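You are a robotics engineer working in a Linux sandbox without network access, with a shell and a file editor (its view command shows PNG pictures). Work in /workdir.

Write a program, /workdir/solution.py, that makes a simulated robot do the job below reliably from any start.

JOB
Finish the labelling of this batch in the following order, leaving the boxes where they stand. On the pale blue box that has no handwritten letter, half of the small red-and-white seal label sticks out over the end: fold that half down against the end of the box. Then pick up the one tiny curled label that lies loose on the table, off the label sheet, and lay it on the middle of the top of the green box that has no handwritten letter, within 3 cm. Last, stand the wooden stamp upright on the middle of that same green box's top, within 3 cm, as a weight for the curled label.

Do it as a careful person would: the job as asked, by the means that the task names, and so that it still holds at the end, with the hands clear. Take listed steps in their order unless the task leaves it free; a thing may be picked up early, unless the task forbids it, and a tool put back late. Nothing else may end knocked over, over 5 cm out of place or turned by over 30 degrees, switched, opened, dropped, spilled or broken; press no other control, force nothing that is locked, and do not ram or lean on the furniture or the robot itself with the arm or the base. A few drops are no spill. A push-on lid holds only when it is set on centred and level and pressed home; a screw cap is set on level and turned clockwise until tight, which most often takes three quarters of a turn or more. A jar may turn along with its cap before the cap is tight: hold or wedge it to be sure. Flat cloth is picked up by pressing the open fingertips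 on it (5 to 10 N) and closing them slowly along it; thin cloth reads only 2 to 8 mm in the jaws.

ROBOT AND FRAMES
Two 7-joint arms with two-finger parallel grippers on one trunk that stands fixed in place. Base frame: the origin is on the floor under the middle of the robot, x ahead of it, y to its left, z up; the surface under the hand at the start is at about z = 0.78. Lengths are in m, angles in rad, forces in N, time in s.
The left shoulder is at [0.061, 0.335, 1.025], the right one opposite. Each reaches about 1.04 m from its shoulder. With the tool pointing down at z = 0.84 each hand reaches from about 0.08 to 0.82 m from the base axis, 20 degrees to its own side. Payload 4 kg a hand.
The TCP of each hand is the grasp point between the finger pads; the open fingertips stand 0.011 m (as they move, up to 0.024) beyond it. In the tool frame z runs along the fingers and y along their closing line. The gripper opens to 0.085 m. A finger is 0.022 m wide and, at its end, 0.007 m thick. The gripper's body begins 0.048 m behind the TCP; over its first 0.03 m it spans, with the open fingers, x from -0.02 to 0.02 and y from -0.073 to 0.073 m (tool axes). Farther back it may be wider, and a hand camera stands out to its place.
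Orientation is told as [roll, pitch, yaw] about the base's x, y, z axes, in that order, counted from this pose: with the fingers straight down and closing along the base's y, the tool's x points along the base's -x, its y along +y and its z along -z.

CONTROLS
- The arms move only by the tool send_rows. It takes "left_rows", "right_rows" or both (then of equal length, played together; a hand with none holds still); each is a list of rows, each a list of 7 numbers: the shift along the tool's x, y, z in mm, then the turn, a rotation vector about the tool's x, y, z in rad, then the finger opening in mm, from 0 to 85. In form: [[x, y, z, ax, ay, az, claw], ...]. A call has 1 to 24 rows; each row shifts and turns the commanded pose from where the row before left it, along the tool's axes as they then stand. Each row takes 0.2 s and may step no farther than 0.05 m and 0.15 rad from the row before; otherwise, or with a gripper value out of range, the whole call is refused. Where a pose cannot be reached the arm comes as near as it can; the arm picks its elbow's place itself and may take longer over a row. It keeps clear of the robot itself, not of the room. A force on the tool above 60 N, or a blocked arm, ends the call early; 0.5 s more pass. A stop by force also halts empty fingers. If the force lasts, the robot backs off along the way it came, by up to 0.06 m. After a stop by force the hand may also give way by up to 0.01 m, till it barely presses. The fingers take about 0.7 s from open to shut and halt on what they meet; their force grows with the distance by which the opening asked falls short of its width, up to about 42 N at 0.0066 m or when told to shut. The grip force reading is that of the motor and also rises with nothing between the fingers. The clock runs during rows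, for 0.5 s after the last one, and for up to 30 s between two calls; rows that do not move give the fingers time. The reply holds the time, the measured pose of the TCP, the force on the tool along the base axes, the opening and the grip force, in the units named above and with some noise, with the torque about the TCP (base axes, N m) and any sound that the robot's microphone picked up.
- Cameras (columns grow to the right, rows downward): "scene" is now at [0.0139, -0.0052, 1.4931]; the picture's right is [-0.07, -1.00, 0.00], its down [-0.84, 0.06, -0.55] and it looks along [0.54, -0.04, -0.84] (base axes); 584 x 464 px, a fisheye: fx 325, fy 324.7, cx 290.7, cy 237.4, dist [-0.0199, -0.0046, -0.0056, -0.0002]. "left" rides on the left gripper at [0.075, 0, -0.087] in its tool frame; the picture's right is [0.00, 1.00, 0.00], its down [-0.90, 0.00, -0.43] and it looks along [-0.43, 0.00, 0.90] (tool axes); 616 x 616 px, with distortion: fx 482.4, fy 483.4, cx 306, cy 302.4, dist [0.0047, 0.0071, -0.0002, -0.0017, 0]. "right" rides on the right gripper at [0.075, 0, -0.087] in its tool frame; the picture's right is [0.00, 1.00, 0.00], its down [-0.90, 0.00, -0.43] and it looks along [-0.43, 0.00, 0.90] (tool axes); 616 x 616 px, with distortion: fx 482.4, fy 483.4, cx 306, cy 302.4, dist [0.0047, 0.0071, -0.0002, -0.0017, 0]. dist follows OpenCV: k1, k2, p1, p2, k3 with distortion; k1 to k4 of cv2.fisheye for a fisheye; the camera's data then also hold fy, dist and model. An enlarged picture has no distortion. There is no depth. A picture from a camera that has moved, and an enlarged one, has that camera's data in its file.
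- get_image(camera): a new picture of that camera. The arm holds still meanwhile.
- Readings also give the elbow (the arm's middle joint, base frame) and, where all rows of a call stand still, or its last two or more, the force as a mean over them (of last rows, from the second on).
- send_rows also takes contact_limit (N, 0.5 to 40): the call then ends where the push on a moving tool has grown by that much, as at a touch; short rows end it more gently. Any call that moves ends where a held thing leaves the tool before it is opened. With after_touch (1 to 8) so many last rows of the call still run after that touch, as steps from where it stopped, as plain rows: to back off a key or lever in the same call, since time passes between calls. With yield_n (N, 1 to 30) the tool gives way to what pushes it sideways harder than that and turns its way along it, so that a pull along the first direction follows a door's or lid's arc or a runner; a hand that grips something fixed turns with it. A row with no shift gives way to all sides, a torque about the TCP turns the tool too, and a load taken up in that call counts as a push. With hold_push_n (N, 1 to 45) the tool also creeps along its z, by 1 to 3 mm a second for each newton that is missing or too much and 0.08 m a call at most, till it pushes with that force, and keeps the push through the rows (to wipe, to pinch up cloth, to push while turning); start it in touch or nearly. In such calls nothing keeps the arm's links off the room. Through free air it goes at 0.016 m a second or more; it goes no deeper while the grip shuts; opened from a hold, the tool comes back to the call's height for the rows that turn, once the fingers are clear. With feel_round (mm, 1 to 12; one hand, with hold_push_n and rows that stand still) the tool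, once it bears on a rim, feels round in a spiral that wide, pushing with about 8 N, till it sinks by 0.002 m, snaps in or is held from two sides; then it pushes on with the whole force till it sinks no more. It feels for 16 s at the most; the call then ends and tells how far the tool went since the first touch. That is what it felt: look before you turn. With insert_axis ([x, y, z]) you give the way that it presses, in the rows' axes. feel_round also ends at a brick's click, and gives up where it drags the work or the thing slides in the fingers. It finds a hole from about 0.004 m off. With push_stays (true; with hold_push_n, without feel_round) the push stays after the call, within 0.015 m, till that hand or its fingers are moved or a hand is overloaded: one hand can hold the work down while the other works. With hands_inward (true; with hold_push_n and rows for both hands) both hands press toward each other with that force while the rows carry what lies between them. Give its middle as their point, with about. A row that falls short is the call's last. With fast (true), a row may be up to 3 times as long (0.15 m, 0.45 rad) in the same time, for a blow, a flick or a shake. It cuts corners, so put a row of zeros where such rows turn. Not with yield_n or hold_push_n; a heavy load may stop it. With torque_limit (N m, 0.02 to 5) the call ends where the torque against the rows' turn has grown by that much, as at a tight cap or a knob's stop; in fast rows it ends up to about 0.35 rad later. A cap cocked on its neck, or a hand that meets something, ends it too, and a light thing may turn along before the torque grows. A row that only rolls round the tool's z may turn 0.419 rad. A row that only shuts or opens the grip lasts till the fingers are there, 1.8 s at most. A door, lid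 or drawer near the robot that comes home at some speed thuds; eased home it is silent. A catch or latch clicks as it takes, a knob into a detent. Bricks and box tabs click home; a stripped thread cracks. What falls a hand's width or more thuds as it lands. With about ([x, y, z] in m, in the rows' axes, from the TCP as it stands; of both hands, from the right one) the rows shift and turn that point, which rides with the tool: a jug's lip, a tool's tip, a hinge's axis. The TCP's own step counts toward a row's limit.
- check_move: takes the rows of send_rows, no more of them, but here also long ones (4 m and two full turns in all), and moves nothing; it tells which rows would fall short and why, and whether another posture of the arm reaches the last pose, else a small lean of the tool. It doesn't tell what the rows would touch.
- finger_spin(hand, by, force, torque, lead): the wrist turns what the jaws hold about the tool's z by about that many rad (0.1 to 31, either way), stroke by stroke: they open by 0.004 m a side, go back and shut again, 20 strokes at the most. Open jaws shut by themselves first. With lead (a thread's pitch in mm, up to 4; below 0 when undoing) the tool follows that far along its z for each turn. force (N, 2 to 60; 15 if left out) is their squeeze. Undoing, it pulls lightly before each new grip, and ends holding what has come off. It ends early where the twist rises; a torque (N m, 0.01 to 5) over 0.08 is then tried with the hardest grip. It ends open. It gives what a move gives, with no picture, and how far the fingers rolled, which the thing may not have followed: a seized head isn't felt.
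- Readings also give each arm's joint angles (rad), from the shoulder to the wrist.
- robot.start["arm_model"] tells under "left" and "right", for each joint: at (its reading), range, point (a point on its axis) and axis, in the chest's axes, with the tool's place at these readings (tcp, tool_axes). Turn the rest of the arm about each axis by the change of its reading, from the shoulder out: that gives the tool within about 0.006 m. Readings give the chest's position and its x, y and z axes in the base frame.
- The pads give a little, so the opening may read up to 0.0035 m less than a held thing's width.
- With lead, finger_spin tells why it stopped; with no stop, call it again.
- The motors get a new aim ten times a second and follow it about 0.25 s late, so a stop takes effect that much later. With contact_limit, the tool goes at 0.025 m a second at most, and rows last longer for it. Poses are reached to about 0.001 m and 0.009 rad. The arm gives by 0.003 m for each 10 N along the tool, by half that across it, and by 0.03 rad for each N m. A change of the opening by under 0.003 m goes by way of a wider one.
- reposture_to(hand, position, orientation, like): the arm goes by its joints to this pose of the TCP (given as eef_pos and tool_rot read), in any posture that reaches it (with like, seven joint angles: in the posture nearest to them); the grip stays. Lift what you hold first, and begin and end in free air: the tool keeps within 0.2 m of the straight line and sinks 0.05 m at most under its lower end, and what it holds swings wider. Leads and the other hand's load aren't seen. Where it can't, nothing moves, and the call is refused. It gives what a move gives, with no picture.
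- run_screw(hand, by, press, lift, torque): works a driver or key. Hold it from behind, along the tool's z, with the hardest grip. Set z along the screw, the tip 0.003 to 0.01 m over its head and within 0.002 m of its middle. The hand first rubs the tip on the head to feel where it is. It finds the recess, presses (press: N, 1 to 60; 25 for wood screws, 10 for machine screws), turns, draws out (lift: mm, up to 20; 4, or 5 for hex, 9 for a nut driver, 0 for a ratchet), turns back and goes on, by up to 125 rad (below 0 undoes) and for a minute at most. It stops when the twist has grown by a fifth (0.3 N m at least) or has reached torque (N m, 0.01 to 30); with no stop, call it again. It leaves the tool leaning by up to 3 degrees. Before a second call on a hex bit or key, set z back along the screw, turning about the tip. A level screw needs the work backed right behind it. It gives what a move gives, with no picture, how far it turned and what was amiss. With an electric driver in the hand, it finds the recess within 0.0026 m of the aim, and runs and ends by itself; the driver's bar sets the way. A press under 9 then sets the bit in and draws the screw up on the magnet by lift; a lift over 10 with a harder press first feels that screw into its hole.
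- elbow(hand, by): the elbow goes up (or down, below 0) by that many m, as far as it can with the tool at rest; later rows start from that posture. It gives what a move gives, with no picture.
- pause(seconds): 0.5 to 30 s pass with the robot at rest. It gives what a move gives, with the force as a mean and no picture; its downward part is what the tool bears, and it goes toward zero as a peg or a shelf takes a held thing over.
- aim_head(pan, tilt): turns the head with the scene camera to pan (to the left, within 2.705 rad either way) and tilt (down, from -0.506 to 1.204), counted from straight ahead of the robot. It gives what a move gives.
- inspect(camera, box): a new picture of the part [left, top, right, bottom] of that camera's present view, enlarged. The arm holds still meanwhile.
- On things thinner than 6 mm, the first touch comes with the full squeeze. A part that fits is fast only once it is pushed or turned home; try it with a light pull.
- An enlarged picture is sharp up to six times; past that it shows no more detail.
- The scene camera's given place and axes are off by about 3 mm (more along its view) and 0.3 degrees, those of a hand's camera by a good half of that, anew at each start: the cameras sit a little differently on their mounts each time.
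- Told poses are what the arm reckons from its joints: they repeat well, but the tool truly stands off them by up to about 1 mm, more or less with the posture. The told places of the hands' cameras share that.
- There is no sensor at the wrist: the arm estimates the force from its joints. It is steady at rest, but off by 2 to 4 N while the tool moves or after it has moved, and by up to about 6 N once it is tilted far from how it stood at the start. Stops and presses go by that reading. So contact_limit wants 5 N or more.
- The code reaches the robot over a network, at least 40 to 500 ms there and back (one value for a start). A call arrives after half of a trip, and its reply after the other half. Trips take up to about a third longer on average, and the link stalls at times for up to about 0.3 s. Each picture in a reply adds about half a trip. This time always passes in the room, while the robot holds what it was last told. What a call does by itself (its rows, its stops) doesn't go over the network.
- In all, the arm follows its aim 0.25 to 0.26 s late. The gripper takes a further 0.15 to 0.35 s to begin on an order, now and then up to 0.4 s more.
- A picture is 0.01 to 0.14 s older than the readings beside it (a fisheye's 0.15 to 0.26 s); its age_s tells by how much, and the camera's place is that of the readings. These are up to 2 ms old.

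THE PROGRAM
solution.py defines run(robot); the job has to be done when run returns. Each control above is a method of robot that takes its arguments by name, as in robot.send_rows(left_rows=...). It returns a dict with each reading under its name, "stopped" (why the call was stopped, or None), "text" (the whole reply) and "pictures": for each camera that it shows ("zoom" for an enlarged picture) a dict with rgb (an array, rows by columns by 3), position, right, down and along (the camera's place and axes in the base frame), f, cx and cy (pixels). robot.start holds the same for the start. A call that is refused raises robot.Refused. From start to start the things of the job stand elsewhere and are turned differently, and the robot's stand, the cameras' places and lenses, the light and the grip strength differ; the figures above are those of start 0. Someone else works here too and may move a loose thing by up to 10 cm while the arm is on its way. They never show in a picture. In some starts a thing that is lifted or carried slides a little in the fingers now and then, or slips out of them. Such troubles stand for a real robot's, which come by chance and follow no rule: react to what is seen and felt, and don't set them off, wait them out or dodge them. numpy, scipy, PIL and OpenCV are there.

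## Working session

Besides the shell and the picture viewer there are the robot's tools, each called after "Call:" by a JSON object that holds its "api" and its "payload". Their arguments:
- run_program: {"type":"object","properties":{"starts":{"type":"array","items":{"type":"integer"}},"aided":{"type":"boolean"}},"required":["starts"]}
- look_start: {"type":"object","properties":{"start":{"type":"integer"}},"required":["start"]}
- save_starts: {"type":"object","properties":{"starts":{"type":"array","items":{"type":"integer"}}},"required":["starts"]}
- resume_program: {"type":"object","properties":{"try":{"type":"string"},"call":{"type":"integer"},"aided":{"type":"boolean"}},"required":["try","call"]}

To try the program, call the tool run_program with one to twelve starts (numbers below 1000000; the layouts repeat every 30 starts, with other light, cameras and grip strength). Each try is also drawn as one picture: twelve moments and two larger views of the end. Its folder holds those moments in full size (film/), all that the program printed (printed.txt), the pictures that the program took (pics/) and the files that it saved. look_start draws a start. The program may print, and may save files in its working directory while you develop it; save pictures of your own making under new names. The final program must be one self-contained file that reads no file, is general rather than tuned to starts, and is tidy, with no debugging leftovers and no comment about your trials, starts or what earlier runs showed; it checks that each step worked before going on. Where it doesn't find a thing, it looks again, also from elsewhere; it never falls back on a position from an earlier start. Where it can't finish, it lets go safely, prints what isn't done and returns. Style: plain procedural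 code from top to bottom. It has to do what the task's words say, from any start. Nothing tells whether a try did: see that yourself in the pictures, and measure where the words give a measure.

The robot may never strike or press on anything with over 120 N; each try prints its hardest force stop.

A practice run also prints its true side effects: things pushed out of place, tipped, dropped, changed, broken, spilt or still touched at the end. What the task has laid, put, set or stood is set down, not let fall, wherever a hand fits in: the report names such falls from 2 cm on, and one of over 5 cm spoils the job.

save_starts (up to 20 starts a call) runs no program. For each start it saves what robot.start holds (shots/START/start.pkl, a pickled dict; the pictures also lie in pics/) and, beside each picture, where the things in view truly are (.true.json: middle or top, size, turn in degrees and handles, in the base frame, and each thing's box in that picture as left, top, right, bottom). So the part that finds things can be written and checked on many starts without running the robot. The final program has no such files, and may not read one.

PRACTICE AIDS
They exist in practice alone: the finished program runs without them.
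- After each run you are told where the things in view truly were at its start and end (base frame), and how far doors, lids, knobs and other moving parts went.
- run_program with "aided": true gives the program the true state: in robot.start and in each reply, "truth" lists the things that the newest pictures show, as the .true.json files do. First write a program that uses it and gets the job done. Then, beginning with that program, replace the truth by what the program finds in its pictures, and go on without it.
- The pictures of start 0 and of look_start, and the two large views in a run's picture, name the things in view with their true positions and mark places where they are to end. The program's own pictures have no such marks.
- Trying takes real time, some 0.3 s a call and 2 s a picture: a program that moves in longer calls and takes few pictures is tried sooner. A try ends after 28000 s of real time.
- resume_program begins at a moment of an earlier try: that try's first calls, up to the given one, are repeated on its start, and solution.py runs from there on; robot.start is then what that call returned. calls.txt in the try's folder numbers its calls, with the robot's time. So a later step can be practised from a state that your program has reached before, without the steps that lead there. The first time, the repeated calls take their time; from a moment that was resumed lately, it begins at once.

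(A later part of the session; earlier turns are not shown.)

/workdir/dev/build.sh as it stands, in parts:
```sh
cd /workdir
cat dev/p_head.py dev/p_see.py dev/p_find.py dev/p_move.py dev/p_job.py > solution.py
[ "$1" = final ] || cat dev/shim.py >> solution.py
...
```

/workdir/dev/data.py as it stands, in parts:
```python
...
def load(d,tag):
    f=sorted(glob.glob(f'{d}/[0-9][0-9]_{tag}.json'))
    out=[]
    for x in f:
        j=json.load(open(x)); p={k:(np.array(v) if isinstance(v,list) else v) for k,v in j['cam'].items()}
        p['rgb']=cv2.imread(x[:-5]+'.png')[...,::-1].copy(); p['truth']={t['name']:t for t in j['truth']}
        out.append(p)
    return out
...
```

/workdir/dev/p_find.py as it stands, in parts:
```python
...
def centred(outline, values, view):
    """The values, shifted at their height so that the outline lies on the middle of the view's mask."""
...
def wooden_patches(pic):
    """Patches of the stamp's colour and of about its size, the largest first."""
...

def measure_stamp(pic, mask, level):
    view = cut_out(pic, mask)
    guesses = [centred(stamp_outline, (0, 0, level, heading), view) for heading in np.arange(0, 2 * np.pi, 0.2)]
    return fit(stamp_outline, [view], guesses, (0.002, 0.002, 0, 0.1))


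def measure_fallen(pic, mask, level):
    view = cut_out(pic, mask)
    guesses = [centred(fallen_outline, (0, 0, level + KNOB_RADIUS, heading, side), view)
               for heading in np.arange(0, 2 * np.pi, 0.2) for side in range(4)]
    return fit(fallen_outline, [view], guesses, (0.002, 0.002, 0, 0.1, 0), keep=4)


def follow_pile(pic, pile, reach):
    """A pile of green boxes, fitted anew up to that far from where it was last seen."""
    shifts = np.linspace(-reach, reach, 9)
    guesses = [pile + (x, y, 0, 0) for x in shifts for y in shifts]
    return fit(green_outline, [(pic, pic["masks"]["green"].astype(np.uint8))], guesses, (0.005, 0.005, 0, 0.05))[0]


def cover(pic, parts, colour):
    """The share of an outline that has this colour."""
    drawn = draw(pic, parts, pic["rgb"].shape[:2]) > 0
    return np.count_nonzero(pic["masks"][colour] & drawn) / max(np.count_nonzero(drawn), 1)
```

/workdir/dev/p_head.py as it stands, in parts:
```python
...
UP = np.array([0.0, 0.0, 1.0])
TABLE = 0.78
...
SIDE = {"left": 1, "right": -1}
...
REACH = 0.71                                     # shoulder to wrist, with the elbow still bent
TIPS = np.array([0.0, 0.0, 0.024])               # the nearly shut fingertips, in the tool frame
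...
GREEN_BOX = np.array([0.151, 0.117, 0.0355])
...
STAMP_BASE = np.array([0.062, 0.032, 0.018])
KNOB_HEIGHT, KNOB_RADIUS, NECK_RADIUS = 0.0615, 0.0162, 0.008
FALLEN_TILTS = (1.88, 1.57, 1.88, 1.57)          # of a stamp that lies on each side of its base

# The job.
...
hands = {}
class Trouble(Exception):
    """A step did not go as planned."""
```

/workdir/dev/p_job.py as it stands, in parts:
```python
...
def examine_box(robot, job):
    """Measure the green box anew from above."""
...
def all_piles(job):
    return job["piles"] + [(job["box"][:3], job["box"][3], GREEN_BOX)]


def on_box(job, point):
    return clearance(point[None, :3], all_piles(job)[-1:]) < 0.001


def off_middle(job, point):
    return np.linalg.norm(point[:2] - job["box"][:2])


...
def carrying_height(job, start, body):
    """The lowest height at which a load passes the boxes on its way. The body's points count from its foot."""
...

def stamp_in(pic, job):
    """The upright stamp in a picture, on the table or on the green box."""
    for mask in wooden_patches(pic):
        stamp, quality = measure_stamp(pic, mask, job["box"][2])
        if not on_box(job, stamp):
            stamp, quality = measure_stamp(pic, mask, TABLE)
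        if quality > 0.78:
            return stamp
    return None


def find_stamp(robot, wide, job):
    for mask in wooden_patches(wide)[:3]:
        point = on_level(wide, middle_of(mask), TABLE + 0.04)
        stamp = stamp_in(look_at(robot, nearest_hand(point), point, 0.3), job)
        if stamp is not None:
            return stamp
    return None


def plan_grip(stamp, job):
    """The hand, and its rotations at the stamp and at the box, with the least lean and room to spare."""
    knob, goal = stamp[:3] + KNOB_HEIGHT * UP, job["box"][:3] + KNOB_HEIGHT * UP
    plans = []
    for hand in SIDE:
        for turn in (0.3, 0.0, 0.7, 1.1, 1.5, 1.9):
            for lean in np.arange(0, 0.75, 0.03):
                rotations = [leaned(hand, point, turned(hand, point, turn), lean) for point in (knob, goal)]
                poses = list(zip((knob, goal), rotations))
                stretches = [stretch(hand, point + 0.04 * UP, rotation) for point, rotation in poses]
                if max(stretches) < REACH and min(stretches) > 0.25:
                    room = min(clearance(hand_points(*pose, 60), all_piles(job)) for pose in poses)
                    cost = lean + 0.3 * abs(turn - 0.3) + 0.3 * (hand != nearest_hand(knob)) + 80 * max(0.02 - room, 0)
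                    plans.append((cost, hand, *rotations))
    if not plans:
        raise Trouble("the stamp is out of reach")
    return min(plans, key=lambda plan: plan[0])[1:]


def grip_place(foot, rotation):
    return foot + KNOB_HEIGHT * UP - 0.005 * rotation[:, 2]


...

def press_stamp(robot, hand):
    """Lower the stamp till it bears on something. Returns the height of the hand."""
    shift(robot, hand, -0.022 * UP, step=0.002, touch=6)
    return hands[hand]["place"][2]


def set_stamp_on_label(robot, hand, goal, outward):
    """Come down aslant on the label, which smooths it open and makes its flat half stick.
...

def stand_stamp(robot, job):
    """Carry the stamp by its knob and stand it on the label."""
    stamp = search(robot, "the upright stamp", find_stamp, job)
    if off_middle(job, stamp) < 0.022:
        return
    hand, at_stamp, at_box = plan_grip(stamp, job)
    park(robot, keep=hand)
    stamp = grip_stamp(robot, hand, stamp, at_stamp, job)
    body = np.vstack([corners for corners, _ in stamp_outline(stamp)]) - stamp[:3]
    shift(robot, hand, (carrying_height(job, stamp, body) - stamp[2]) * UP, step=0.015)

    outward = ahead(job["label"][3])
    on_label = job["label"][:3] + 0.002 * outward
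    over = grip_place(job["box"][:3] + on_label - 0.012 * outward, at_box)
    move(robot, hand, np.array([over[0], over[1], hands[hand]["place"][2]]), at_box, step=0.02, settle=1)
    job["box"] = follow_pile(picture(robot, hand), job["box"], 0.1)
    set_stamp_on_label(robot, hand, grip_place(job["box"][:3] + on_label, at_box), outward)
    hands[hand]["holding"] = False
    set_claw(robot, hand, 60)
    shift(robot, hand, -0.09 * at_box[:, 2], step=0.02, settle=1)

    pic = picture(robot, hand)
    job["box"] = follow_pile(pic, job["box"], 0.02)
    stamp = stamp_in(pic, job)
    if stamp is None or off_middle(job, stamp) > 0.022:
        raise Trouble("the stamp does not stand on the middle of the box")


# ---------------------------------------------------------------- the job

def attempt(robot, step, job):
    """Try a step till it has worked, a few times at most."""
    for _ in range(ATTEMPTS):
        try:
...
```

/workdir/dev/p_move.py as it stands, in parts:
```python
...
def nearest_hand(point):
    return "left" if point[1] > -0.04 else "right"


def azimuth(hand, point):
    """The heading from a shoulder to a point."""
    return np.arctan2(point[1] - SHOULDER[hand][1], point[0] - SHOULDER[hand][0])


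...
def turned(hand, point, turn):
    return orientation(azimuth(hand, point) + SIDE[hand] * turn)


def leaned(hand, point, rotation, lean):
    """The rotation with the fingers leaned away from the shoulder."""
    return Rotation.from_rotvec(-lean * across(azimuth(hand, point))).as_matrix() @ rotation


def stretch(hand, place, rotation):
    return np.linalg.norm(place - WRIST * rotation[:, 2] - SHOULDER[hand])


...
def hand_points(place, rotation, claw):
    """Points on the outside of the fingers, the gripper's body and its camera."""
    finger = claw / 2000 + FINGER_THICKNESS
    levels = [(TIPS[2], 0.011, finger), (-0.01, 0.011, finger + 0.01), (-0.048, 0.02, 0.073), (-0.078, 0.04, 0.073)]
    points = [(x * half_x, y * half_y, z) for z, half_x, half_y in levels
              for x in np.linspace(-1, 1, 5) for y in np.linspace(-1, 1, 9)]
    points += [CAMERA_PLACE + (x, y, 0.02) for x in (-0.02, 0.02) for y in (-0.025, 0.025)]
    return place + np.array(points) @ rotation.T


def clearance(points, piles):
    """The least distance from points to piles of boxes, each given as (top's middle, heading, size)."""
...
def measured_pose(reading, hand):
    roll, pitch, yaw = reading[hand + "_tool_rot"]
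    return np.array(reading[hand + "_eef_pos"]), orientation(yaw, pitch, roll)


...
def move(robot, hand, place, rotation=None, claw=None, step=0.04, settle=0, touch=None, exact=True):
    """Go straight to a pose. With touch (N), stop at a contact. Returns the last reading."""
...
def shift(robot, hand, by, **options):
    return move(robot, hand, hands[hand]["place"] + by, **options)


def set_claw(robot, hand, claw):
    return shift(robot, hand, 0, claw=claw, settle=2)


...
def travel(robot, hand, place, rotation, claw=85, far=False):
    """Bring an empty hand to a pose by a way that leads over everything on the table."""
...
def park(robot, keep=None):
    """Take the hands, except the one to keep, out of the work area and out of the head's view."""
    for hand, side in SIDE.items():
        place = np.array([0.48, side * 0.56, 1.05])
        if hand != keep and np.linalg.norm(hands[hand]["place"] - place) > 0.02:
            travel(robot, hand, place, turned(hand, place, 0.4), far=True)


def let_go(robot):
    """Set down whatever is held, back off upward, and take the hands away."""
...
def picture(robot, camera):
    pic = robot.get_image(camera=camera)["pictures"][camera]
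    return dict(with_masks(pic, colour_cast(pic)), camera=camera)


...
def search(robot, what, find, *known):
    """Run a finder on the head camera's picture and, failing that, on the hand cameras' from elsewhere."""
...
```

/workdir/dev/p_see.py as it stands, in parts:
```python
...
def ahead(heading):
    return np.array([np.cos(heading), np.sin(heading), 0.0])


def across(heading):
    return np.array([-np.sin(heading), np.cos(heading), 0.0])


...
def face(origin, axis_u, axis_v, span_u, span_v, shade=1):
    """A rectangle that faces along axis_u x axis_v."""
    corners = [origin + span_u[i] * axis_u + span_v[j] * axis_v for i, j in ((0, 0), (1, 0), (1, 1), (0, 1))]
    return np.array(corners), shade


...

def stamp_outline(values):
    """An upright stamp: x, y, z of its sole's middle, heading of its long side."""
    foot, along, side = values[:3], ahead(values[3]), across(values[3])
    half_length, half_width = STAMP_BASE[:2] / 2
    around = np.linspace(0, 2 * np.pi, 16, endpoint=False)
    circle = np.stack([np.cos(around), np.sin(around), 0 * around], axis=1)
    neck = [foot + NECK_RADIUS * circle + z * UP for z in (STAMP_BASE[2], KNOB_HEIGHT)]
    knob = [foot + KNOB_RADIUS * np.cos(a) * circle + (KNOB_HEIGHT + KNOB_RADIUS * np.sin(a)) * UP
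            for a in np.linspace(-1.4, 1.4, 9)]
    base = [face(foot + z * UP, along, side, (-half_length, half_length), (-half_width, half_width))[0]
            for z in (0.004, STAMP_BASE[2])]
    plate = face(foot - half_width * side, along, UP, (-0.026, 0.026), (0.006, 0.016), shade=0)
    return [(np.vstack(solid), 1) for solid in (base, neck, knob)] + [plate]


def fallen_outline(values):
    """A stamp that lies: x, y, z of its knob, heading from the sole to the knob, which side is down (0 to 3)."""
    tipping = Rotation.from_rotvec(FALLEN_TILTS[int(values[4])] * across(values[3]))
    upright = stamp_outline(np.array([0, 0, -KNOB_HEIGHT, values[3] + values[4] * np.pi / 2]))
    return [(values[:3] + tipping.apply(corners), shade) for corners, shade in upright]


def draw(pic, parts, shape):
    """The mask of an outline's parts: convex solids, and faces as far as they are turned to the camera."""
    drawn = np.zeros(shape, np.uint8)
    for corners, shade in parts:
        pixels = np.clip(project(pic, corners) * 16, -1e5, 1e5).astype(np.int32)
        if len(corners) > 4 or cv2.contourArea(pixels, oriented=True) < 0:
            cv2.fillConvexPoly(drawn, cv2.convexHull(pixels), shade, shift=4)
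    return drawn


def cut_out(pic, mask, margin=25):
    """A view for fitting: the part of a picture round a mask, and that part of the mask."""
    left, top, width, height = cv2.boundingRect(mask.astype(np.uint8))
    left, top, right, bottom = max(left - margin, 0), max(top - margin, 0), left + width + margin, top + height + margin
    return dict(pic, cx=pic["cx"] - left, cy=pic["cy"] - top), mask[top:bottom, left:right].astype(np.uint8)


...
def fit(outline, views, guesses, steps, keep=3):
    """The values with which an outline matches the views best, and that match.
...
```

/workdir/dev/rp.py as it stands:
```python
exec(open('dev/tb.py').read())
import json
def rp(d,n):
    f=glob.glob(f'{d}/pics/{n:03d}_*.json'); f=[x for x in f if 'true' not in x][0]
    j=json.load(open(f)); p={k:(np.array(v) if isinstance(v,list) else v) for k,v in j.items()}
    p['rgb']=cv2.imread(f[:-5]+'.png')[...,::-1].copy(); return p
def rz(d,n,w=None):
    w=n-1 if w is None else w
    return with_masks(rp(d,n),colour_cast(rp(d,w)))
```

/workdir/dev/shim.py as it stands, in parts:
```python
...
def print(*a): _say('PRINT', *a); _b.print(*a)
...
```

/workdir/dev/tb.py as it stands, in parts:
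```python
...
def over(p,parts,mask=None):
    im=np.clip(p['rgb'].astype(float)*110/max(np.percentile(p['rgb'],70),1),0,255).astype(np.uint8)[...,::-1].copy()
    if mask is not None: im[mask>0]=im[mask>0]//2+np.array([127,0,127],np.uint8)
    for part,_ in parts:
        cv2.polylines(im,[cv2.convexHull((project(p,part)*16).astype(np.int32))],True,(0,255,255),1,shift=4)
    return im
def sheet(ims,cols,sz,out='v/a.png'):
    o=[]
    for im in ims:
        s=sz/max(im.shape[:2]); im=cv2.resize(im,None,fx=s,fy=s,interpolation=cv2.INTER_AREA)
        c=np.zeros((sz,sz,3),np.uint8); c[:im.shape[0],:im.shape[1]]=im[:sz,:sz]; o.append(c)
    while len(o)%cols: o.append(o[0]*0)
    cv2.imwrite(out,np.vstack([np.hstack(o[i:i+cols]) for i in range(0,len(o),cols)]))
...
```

View /workdir/v/a.png

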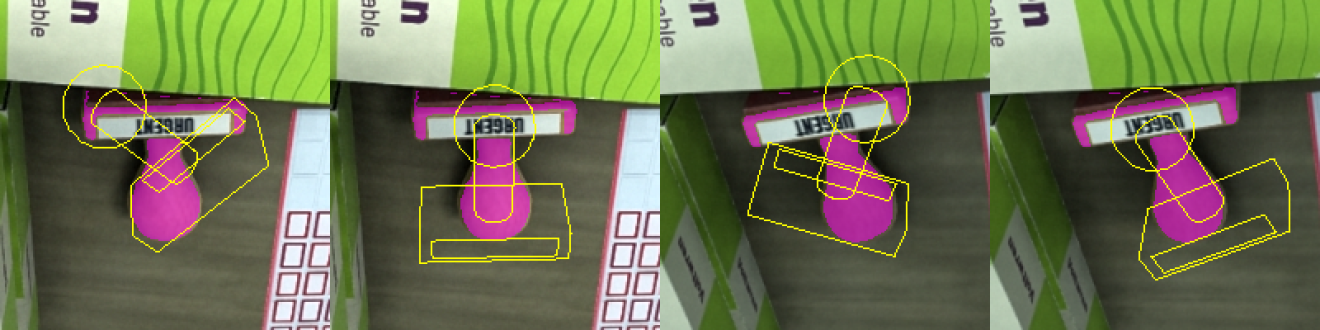

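```bash
cd /workdir && python3 - <<'E'
s=open('dev/p_see.py').read()
old=s[s.index("    neck = [foot + NECK_RADIUS"):s.index("def fallen_outline")]
new='''    neck = [foot + NECK_RADIUS * circle + z * UP for z in (STAMP_BASE[2], NECK_HEIGHT)]
    knob = [foot + KNOB_RADIUS * np.cos(a) * circle + (KNOB_HEIGHT + KNOB_RADIUS * np.sin(a)) * UP
            for a in np.linspace(-0.4, 1.4, 6)]
    base = [face(foot + z * UP, side, along, (-half_width, half_width), (-half_length, half_length))[0]
            for z in (0.004, STAMP_BASE[2])]
    plate = face(foot - half_width * side, along, UP, (-0.026, 0.026), (0.006, 0.016), shade=0)
    return [(np.vstack(solid), 1) for solid in (base, neck, knob + neck[1:])] + [plate, (base[0], 0)]


'''
s=s.replace(old,new)
open('dev/p_see.py','w').write(s)
s=open('dev/p_head.py').read()
s=s.replace("KNOB_HEIGHT, KNOB_RADIUS, NECK_RADIUS = 0.0615, 0.0162, 0.008\n","KNOB_HEIGHT, KNOB_RADIUS = 0.0615, 0.0162\nNECK_HEIGHT, NECK_RADIUS = 0.034, 0.0072\n")
open('dev/p_head.py','w').write(s)
E
cat > /tmp/a.py <<'E'
exec(open('dev/rp.py').read())
ims=[]
for d,ns in (('runs/022_start20405',(111,119,121)),('runs/021_start5',(107,110,112))):
  for n in ns:
    p=rz(d,n,n)
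    ms=wooden_patches(p)
    if not ms: print(d,n,'none'); continue
    t=time.time();v,q=measure_fallen(p,ms[0],TABLE); t=time.time()-t; u,qu=measure_stamp(p,ms[0],TABLE)
    print(d,n,v,round(q,2),round(qu,2),round(t,1))
    im=over(p,fallen_outline(v),ms[0]); raw=over(p,[])
    x,y,w,h=cv2.boundingRect(ms[0].astype(np.uint8)); c=(x+w//2,y+h//2); s=max(w,h)
    sl=(slice(max(c[1]-s,0),c[1]+s),slice(max(c[0]-s,0),c[0]+s))
    ims+= [im[sl]]
sheet(ims,3,330)
E
python3 /tmp/a.py
```

```text
runs/022_start20405 111 [0.838 0.006 0.796 0.168 3.   ] 0.82 0.54 0.2
runs/022_start20405 119 [0.839 0.005 0.796 0.165 3.   ] 0.82 0.55 0.2
runs/022_start20405 121 [0.838 0.005 0.796 0.167 3.   ] 0.72 0.5 0.2
runs/021_start5 107 [ 0.464 -0.316  0.796  3.469  1.   ] 0.94 0.66 0.2
runs/021_start5 110 [ 0.463 -0.317  0.796  3.488  1.   ] 0.94 0.77 0.2
runs/021_start5 112 [ 0.463 -0.317  0.796  3.495  1.   ] 0.94 0.8 0.2
```

View /workdir/v/a.png

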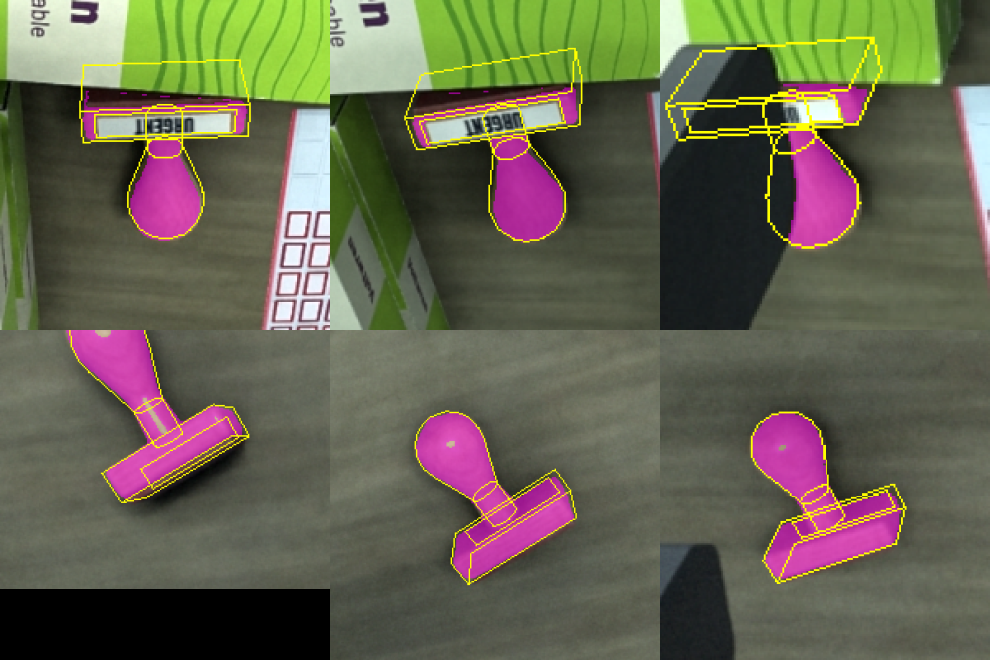

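View /workdir/start0/pics/000_scene.png

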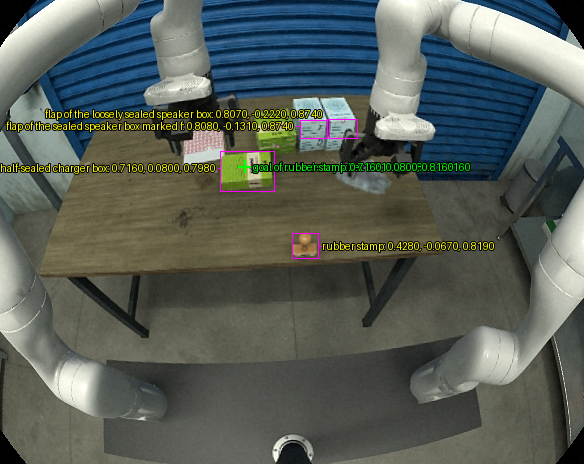

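```bash
cd /workdir && python3 - <<'E'
import json,glob
for s in (0,5,7,13):
    j=json.load(open(glob.glob(f'shots/{s}/pics/*scene.true.json')[0]))
    items=j if isinstance(j,list) else j.get('things',j)
    print(s)
    for t in items:
        if s==0 or 'stamp' in str(t)[:60]: print('  ',{k:v for k,v in t.items() if k!='box'})
E
python3 - <<'E'
import json,glob
for s in range(30):
    j=json.load(open(glob.glob(f'/workdir/shots/{s}/pics/*scene.true.json')[0]))
    items=j if isinstance(j,list) else j.get('things',j)
    print(s,[t.get('middle') for t in items if 'stamp' in str(t)[:60] or 'half-sealed' in str(t)[:70]],end='; ')
E
```

```text
0
   {'name': 'curled stray label', 'centre': [0.738, 0.179, 0.78], 'size': [0.012, 0.009, 0.0], 'yaw': 115.0, 'tilt': 0, 'foot_top_z': [0.78, 0.78]}
   {'name': 'face of the half-sealed charger box', 'top': [0.716, 0.08, 0.816], 'size': [0.109, 0.143], 'yaw': 2.0}
   {'name': 'rubber stamp', 'centre': [0.428, -0.067, 0.819], 'size': [0.062, 0.032, 0.078], 'yaw': -90.0, 'tilt': 0, 'foot_top_z': [0.78, 0.858], 'handles': [[0.428, -0.067, 0.841]]}
   {'name': 'half-sealed charger box', 'centre': [0.716, 0.08, 0.798], 'size': [0.117, 0.151, 0.035], 'yaw': 2.0, 'tilt': 0, 'foot_top_z': [0.78, 0.816]}
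   {'name': 'flap of the loosely sealed speaker box', 'centre': [0.807, -0.222, 0.874], 'handles': [[0.806, -0.222, 0.9]], 'moves': 'turns', 'axis': [0.09, -1.0, 0.0], 'pivot': [0.806, -0.222, 0.842], 'now': -0.0, 'shut_open': [0.0, 70.0]}
   {'name': 'flap of the sealed speaker box marked f', 'centre': [0.808, -0.131, 0.874], 'handles': [[0.807, -0.131, 0.9]], 'moves': 'turns', 'axis': [0.08, -1.0, 0.0], 'pivot': [0.807, -0.131, 0.842], 'now': -0.0, 'shut_open': [0.0, 70.0]}
   {'name': 'flap of the half-sealed charger box', 'centre': [0.719, 0.006, 0.797], 'handles': [[0.719, 0.005, 0.783]], 'moves': 'turns', 'axis': [-1.0, -0.03, 0.0], 'pivot': [0.719, 0.005, 0.815], 'now': 0.0, 'shut_open': [0.0, 70.0]}
5
   {'name': 'rubber stamp', 'centre': [0.501, -0.324, 0.819], 'size': [0.062, 0.032, 0.078], 'yaw': -90.0, 'tilt': 0, 'foot_top_z': [0.78, 0.858], 'handles': [[0.501, -0.324, 0.841]]}
7
   {'name': 'rubber stamp', 'centre': [0.335, -0.109, 0.819], 'size': [0.062, 0.032, 0.078], 'yaw': -90.0, 'tilt': 0, 'foot_top_z': [0.78, 0.858], 'handles': [[0.335, -0.109, 0.841]]}
13
   {'name': 'rubber stamp', 'centre': [0.478, -0.292, 0.819], 'size': [0.062, 0.032, 0.078], 'yaw': -90.0, 'tilt': 0, 'foot_top_z': [0.78, 0.858], 'handles': [[0.478, -0.292, 0.841]]}
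0 [None, None, None, None]; 1 [None, None, None]; 2 [None, None]; 3 [None, None, None, None, None]; 4 [None, None, None, None]; 5 [None, None, None, None]; 6 [None, None, None, None]; 7 [None, None, None, None]; 8 [None, None, None]; 9 [None, None, None, None]; 10 [None, None, None, None]; 11 [None, None, None, None]; 12 [None, None, None, None]; 13 [None, None, None, None]; 14 [None, None, None, None]; 15 [None, None, None]; 16 [None, None, None, None]; 17 [None, None, None, None, None]; 18 [None, None, None, None, None]; 19 [None, None, None]; 20 [None, None, None, None]; 21 [None, None, None, None]; 22 [None, None, None, None]; 23 [None, None, None, None]; 24 [None, None, None, None, None]; 25 [None, None, None, None]; 26 [None, None, None, None, None]; 27 [None, None]; 28 [None, None, None]; 29 [None, None, None, None, None]; 
```

```bash
cd /workdir && mkdir -p dev/bak3 && cp dev/p_*.py dev/bak3/ && python3 - <<'E'
def sub(f,a,b,new):
    s=open(f).read(); i=s.index(a); j=s.index(b,i) if b else len(s)
    open(f,'w').write(s[:i]+new+s[j:])
def rep(f,a,b):
    s=open(f).read(); assert s.count(a)==1,(f,a,s.count(a)); open(f,'w').write(s.replace(a,b))

rep('dev/p_head.py',"FALLEN_TILTS = (1.88, 1.57, 1.88, 1.57)          # of a stamp that lies on each side of its base\n",
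 "STAMP_TILTS = (0.0, 1.57, 1.88, 1.57, 1.88)      # standing, and fallen on each side of its base\n")
sub('dev/p_see.py','def stamp_outline','def draw','''def stamp_parts():
    """The outline of an upright stamp round its knob: base, neck, knob, and the blank plate and sole."""
    foot, along, side = -KNOB_HEIGHT * UP, ahead(0), across(0)
    half_length, half_width = STAMP_BASE[:2] / 2
    circle = np.array([ahead(heading) for heading in np.arange(0, 2 * np.pi, np.pi / 8)])
    base = [face(foot + z * UP, side, along, (-half_width, half_width), (-half_length, half_length))[0]
            for z in (0.004, STAMP_BASE[2])]
    neck = [foot + NECK_RADIUS * circle + z * UP for z in (STAMP_BASE[2], NECK_HEIGHT)]
    knob = [KNOB_RADIUS * (np.cos(a) * circle + np.sin(a) * UP) for a in np.linspace(-0.4, 1.4, 6)]
    plate = face(foot - half_width * side, along, UP, (-0.026, 0.026), (0.006, 0.016), shade=0)
    return [(np.vstack(solid), 1) for solid in (base, neck, knob + neck[1:])] + [plate, (base[0], 0)]


def tipped(heading, side):
    """The rotation that turns the stamp to a heading, and then tips it that way if it lies on a side."""
    return Rotation.from_euler("yz", [STAMP_TILTS[int(side)], heading]).as_matrix()


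def stamp_outline(values):
    """The stamp: x, y, z of its knob, heading, and the side that it lies on (0 if it stands)."""
    rotation = tipped(*values[3:]) @ Rotation.from_euler("z", values[4] * np.pi / 2).as_matrix()
    return [(values[:3] + corners @ rotation.T, shade) for corners, shade in stamp_parts()]


''')
sub('dev/p_find.py','def measure_stamp','def follow_pile','''def measure_stamp(pic, mask, height, sides):
    view = cut_out(pic, mask)
    guesses = [centred(stamp_outline, (0, 0, height, heading, side), view)
               for heading in np.arange(0, 2 * np.pi, 0.2) for side in sides]
    return fit(stamp_outline, [view], guesses, (0.002, 0.002, 0, 0.1, 0))


''')
rep('dev/p_move.py','''    levels = [(TIPS[2], 0.011, finger), (-0.01, 0.011, finger + 0.01), (-0.048, 0.02, 0.073), (-0.078, 0.04, 0.073)]
''','''    levels = [(TIPS[2], 0.011, finger), (-0.01, 0.011, finger + 0.01), (-0.048, 0.02, 0.073), (-0.078, 0.04, 0.073),
              (-0.13, 0.05, 0.05), (-0.18, 0.05, 0.05)]
''')
rep('dev/p_job.py','''    return clearance(point[None, :3], all_piles(job)[-1:]) < 0.001
''','''    return clearance(np.array([[*point[:2], TABLE]]), all_piles(job)[-1:]) < 0.001
''')
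sub('dev/p_job.py','def stamp_in','def find_stamp','''def stamp_in(pic, job):
    """The stamp in a picture, standing or fallen, on the table or on the green box."""
    found, best = None, 0.76
    for mask in wooden_patches(pic)[:2]:
        for level in (TABLE, job["box"][2]):
            for height, sides in ((KNOB_HEIGHT, [0]), (KNOB_RADIUS, [1, 2, 3, 4])):
                stamp, quality = measure_stamp(pic, mask, level + height, sides)
                if quality > best and on_box(job, stamp) == (level > TABLE):
                    found, best = stamp, quality
    return found


def stands_on_middle(stamp, job):
    return stamp is not None and stamp[4] == 0 and off_middle(job, stamp) < 0.022


''')
sub('dev/p_job.py','def plan_grip','def press_stamp','''def grip_place(knob, rotation, stamp):
    """The TCP's place for a grip on the knob. A fallen stamp is taken nearer to the fingertips."""
    return knob[:3] - (0.012 if stamp[4] else 0.005) * rotation[:, 2]


def plan_grip(stamp, job):
    """The hand, and its rotations at the stamp and at the box, with the least lean and room to spare.

    A fallen stamp is taken with the hand tipped like the stamp, so that it stands again at the box.
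    """
    knob, goal = stamp[:3], job["box"][:3] + KNOB_HEIGHT * UP
    plans = []
    for hand in SIDE:
        heading = stamp[3] if stamp[4] else azimuth(hand, knob)
        to_stamp = tipped(heading, stamp[4]) @ tipped(azimuth(hand, goal), 0).T
        for turn in (0.0, np.pi) if stamp[4] else (0.3, 0.0, 0.7, 1.1, 1.5, 1.9):
            for lean in np.arange(0, 1.45 if stamp[4] else 0.75, 0.03):
                at_box = leaned(hand, goal, turned(hand, goal, turn), lean)
                poses = [(grip_place(point, rotation, stamp), rotation)
                         for point, rotation in ((knob, to_stamp @ at_box), (goal, at_box))]
                stretches = [stretch(hand, place + 0.04 * UP, rotation) for place, rotation in poses]
                points = np.vstack([hand_points(*pose, 60) for pose in poses])
                if 0.25 < min(stretches) and max(stretches) < REACH and points[:, 2].min() > TABLE:
                    slope = max(np.arccos(-rotation[2, 2].clip(-1, 1)) for _, rotation in poses)
                    cost = slope + 0.3 * min(abs(turn - 0.3), 1.6) + 0.3 * (hand != nearest_hand(knob))
                    cramp = 80 * max(0.02 - clearance(points, all_piles(job)), 0)
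                    plans.append((cost + cramp, hand, poses[0][1], at_box))
    if not plans:
        raise Trouble("the stamp is out of reach")
    return min(plans, key=lambda plan: plan[0])[1:]


def grip_stamp(robot, hand, stamp, rotation, job):
    """Grip the stamp by its knob, looking again as the hand comes down. Returns where it was."""
    travel(robot, hand, grip_place(stamp, rotation, stamp) - 0.075 * rotation[:, 2], rotation, claw=60)
    for gap in (0.04, 0.0):
        seen = stamp_in(picture(robot, hand), job)
        if seen is None or np.linalg.norm(seen[:3] - stamp[:3]) > 0.015:
            raise Trouble("the stamp is no longer where it was")
        move(robot, hand, grip_place(seen, rotation, stamp) - gap * rotation[:, 2], step=0.005, settle=1, touch=8)
    if cover(picture(robot, hand), stamp_outline(seen)[2:3], "wood") < 0.7:
        raise Trouble("the stamp's knob is not between the fingers")
    width = set_claw(robot, hand, 0)[hand + "_grip_width"]
    hands[hand]["holding"] = True
    if abs(width - 2 * KNOB_RADIUS) > 0.006:
        raise Trouble("the fingers missed the stamp's knob")
    return seen


''')
sub('dev/p_job.py','def stand_stamp','# ---------------------------------------------------------------- the job','''def stand_stamp(robot, job):
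    """Carry the stamp by its knob and stand it on the label."""
    stamp = search(robot, "the stamp", find_stamp, job)
    if stands_on_middle(stamp, job):
        return
    hand, at_stamp, at_box = plan_grip(stamp, job)
    park(robot, keep=hand)
    stamp = grip_stamp(robot, hand, stamp, at_stamp, job)

    outward = ahead(job["label"][3])
    on_label = grip_place(job["label"][:3] + 0.002 * outward + KNOB_HEIGHT * UP, at_box, stamp)
    over = job["box"][:3] + on_label - 0.012 * outward
    if stamp[4]:
        shift(robot, hand, 0.04 * UP, step=0.01)
        travel(robot, hand, over + 0.03 * UP, at_box, claw=0, far=True)
    else:
        foot = stamp[:3] - KNOB_HEIGHT * UP
        body = np.vstack([corners for corners, _ in stamp_outline(stamp)]) - foot
        shift(robot, hand, (carrying_height(job, foot, body) - foot[2]) * UP, step=0.015)
        move(robot, hand, np.array([*over[:2], hands[hand]["place"][2]]), at_box, step=0.02, settle=1)
    job["box"] = follow_pile(picture(robot, hand), job["box"], 0.1)
    set_stamp_on_label(robot, hand, job["box"][:3] + on_label, outward)
    hands[hand]["holding"] = False
    set_claw(robot, hand, 60)
    shift(robot, hand, -0.09 * at_box[:, 2], step=0.02, settle=1)

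    pic = picture(robot, hand)
    job["box"] = follow_pile(pic, job["box"], 0.02)
    if not stands_on_middle(stamp_in(pic, job), job):
        raise Trouble("the stamp does not stand on the middle of the box")


''')
E
cat > dev/tip.py <<'E'

def tip_over(robot, job, heading, yaw=0.0, to=None):
    stamp = search(robot, "the stamp", find_stamp, job)
    hand, at_stamp, at_box = plan_grip(stamp, job)
    park(robot, keep=hand)
    stamp = grip_stamp(robot, hand, stamp, at_stamp, job)
    shift(robot, hand, 0.05 * UP)
    if to is not None: move(robot, hand, np.array([*to, hands[hand]['place'][2]]), leaned(hand, np.array([*to, 0]), turned(hand, np.array([*to, 0]), 0.3), 0.0), exact=False)
    r = Rotation.from_rotvec(yaw * UP).as_matrix() @ hands[hand]['rotation']
    move(robot, hand, hands[hand]['place'], r, exact=False)
    r = Rotation.from_rotvec(1.05 * across(heading)).as_matrix() @ r
    move(robot, hand, hands[hand]['place'], r, exact=False)
    shift(robot, hand, -0.06 * UP, step=.004, touch=5, exact=False)
    shift(robot, hand, 0.002 * UP, exact=False)
    shift(robot, hand, 0, claw=85, settle=4, exact=False); hands[hand]['holding'] = False
    let_go(robot)

def _run(robot):
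    for hand in SIDE:
        place, rotation = measured_pose(robot.start, hand)
        hands[hand] = {"place": place, "rotation": rotation, "claw": 85, "holding": False}
    rng = np.random.default_rng(int(robot.start['pictures']['scene']['rgb'].sum()))
    robot.aim_head(pan=0.0, tilt=0.85)
    job = {"piles": [], "label": np.array([0, 0, 0, 0., 1.5])}
    examine_box(robot, job)
    h = rng.uniform(-np.pi, np.pi); print('TIP', h)
    tip_over(robot, job, h, rng.uniform(0, 1.5))
    print('RESULT', attempt(robot, stand_stamp, job))
    let_go(robot)
E
sh dev/build.sh && cat dev/tip.py >> solution.py
cat > /tmp/a.py <<'E'
exec(open('dev/rp.py').read())
exec(open('dev/p_move.py').read()); exec(open('dev/p_job.py').read())
job={'piles':[(np.array([.86,-.0,.851]),1.6,GREEN_BOX)],'box':np.array([.716,.08,.8155,1.6])}
for xy in ((.35,-.1),(.46,-.3),(.55,0),(.6,.1),(.7,-.1)):
  for side in (1,2):
    out=[]
    for h in np.arange(0,6.2,np.pi/4):
        try:
            hand,a,b=plan_grip(np.array([*xy,TABLE+KNOB_RADIUS,h,side]),job)
            out.append(f"{hand[0]} {np.arccos(-a[2,2]):.2f}/{np.arccos(-b[2,2]):.2f}{'u' if b[2,0]>0 else 'd'}")
        except Trouble as t: out.append('--')
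    print(xy,side,out)
t=time.time(); print(plan_grip(np.array([.45,-.2,TABLE+KNOB_HEIGHT,1,0]),job),time.time()-t)
p=rz('runs/021_start5',110,110); t=time.time(); print(stamp_in(p,job),time.time()-t)
E
python3 /tmp/a.py
```

```text
1080 solution.py
(0.35, -0.1) 1 ['r 0.85/0.72d', 'r 0.85/0.72d', 'r 0.85/0.72d', 'r 0.85/0.72d', 'r 0.64/0.93d', 'r 0.46/1.11d', 'r 0.85/0.72d', 'r 0.85/0.72d']
(0.35, -0.1) 2 ['r 0.95/0.93d', 'r 0.95/0.93d', 'r 0.95/0.93d', 'r 0.95/0.93d', 'l 0.95/0.93d', 'l 0.95/0.93d', 'r 0.95/0.93d', 'r 0.95/0.93d']
(0.46, -0.3) 1 ['r 0.85/0.72d', 'r 0.85/0.72d', 'r 0.85/0.72d', 'r 0.85/0.72d', 'r 0.52/1.05d', 'r 0.85/0.72d', 'r 0.85/0.72d', 'r 0.85/0.72d']
(0.46, -0.3) 2 ['r 0.95/0.93d', 'r 0.95/0.93d', 'r 0.95/0.93d', 'r 0.95/0.93d', 'l 0.95/0.93d', 'r 0.95/0.93d', 'r 0.95/0.93d', 'r 0.95/0.93d']
(0.55, 0) 1 ['l 0.40/1.17d', 'l 0.64/0.93d', 'l 0.85/0.72d', 'l 0.85/0.72d', 'l 0.85/0.72d', 'l 0.85/0.72d', 'l 0.55/1.02d', 'r 0.64/0.93d']
(0.55, 0) 2 ['--', 'l 0.62/1.26d', 'l 0.95/0.93d', 'l 0.95/0.93d', 'l 0.95/0.93d', 'l 0.95/0.93d', 'r 0.95/0.93d', 'r 0.86/1.02d']
(0.6, 0.1) 1 ['l 0.37/1.20d', 'l 0.64/0.93d', 'l 0.64/0.93d', 'l 0.85/0.72d', 'l 0.85/0.72d', 'l 0.85/0.72d', 'l 0.64/0.93d', 'l 0.13/1.44d']
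(0.6, 0.1) 2 ['--', 'l 0.62/1.26d', 'l 0.95/0.93d', 'l 0.95/0.93d', 'l 0.95/0.93d', 'l 0.95/0.93d', 'l 0.62/1.26d', '--']
(0.7, -0.1) 1 ['--', '--', 'l 0.64/0.93d', 'r 0.64/0.93d', 'r 0.85/0.72d', 'r 0.85/0.72d', 'r 0.85/0.72d', '--']
(0.7, -0.1) 2 ['--', '--', 'l 0.62/1.26d', 'r 0.62/1.26d', 'r 0.95/0.93d', 'r 0.95/0.93d', 'r 0.95/0.93d', '--']
('right', array([[-0.959, -0.047,  0.279],
       [-0.02 ,  0.995,  0.097],
       [-0.282,  0.087, -0.955]]), array([[-0.929, -0.273,  0.25 ],
       [-0.239,  0.958,  0.158],
       [-0.282,  0.087, -0.955]])) 0.24878835678100586
[ 0.463 -0.316  0.796  3.497  1.   ] 0.769899845123291
```

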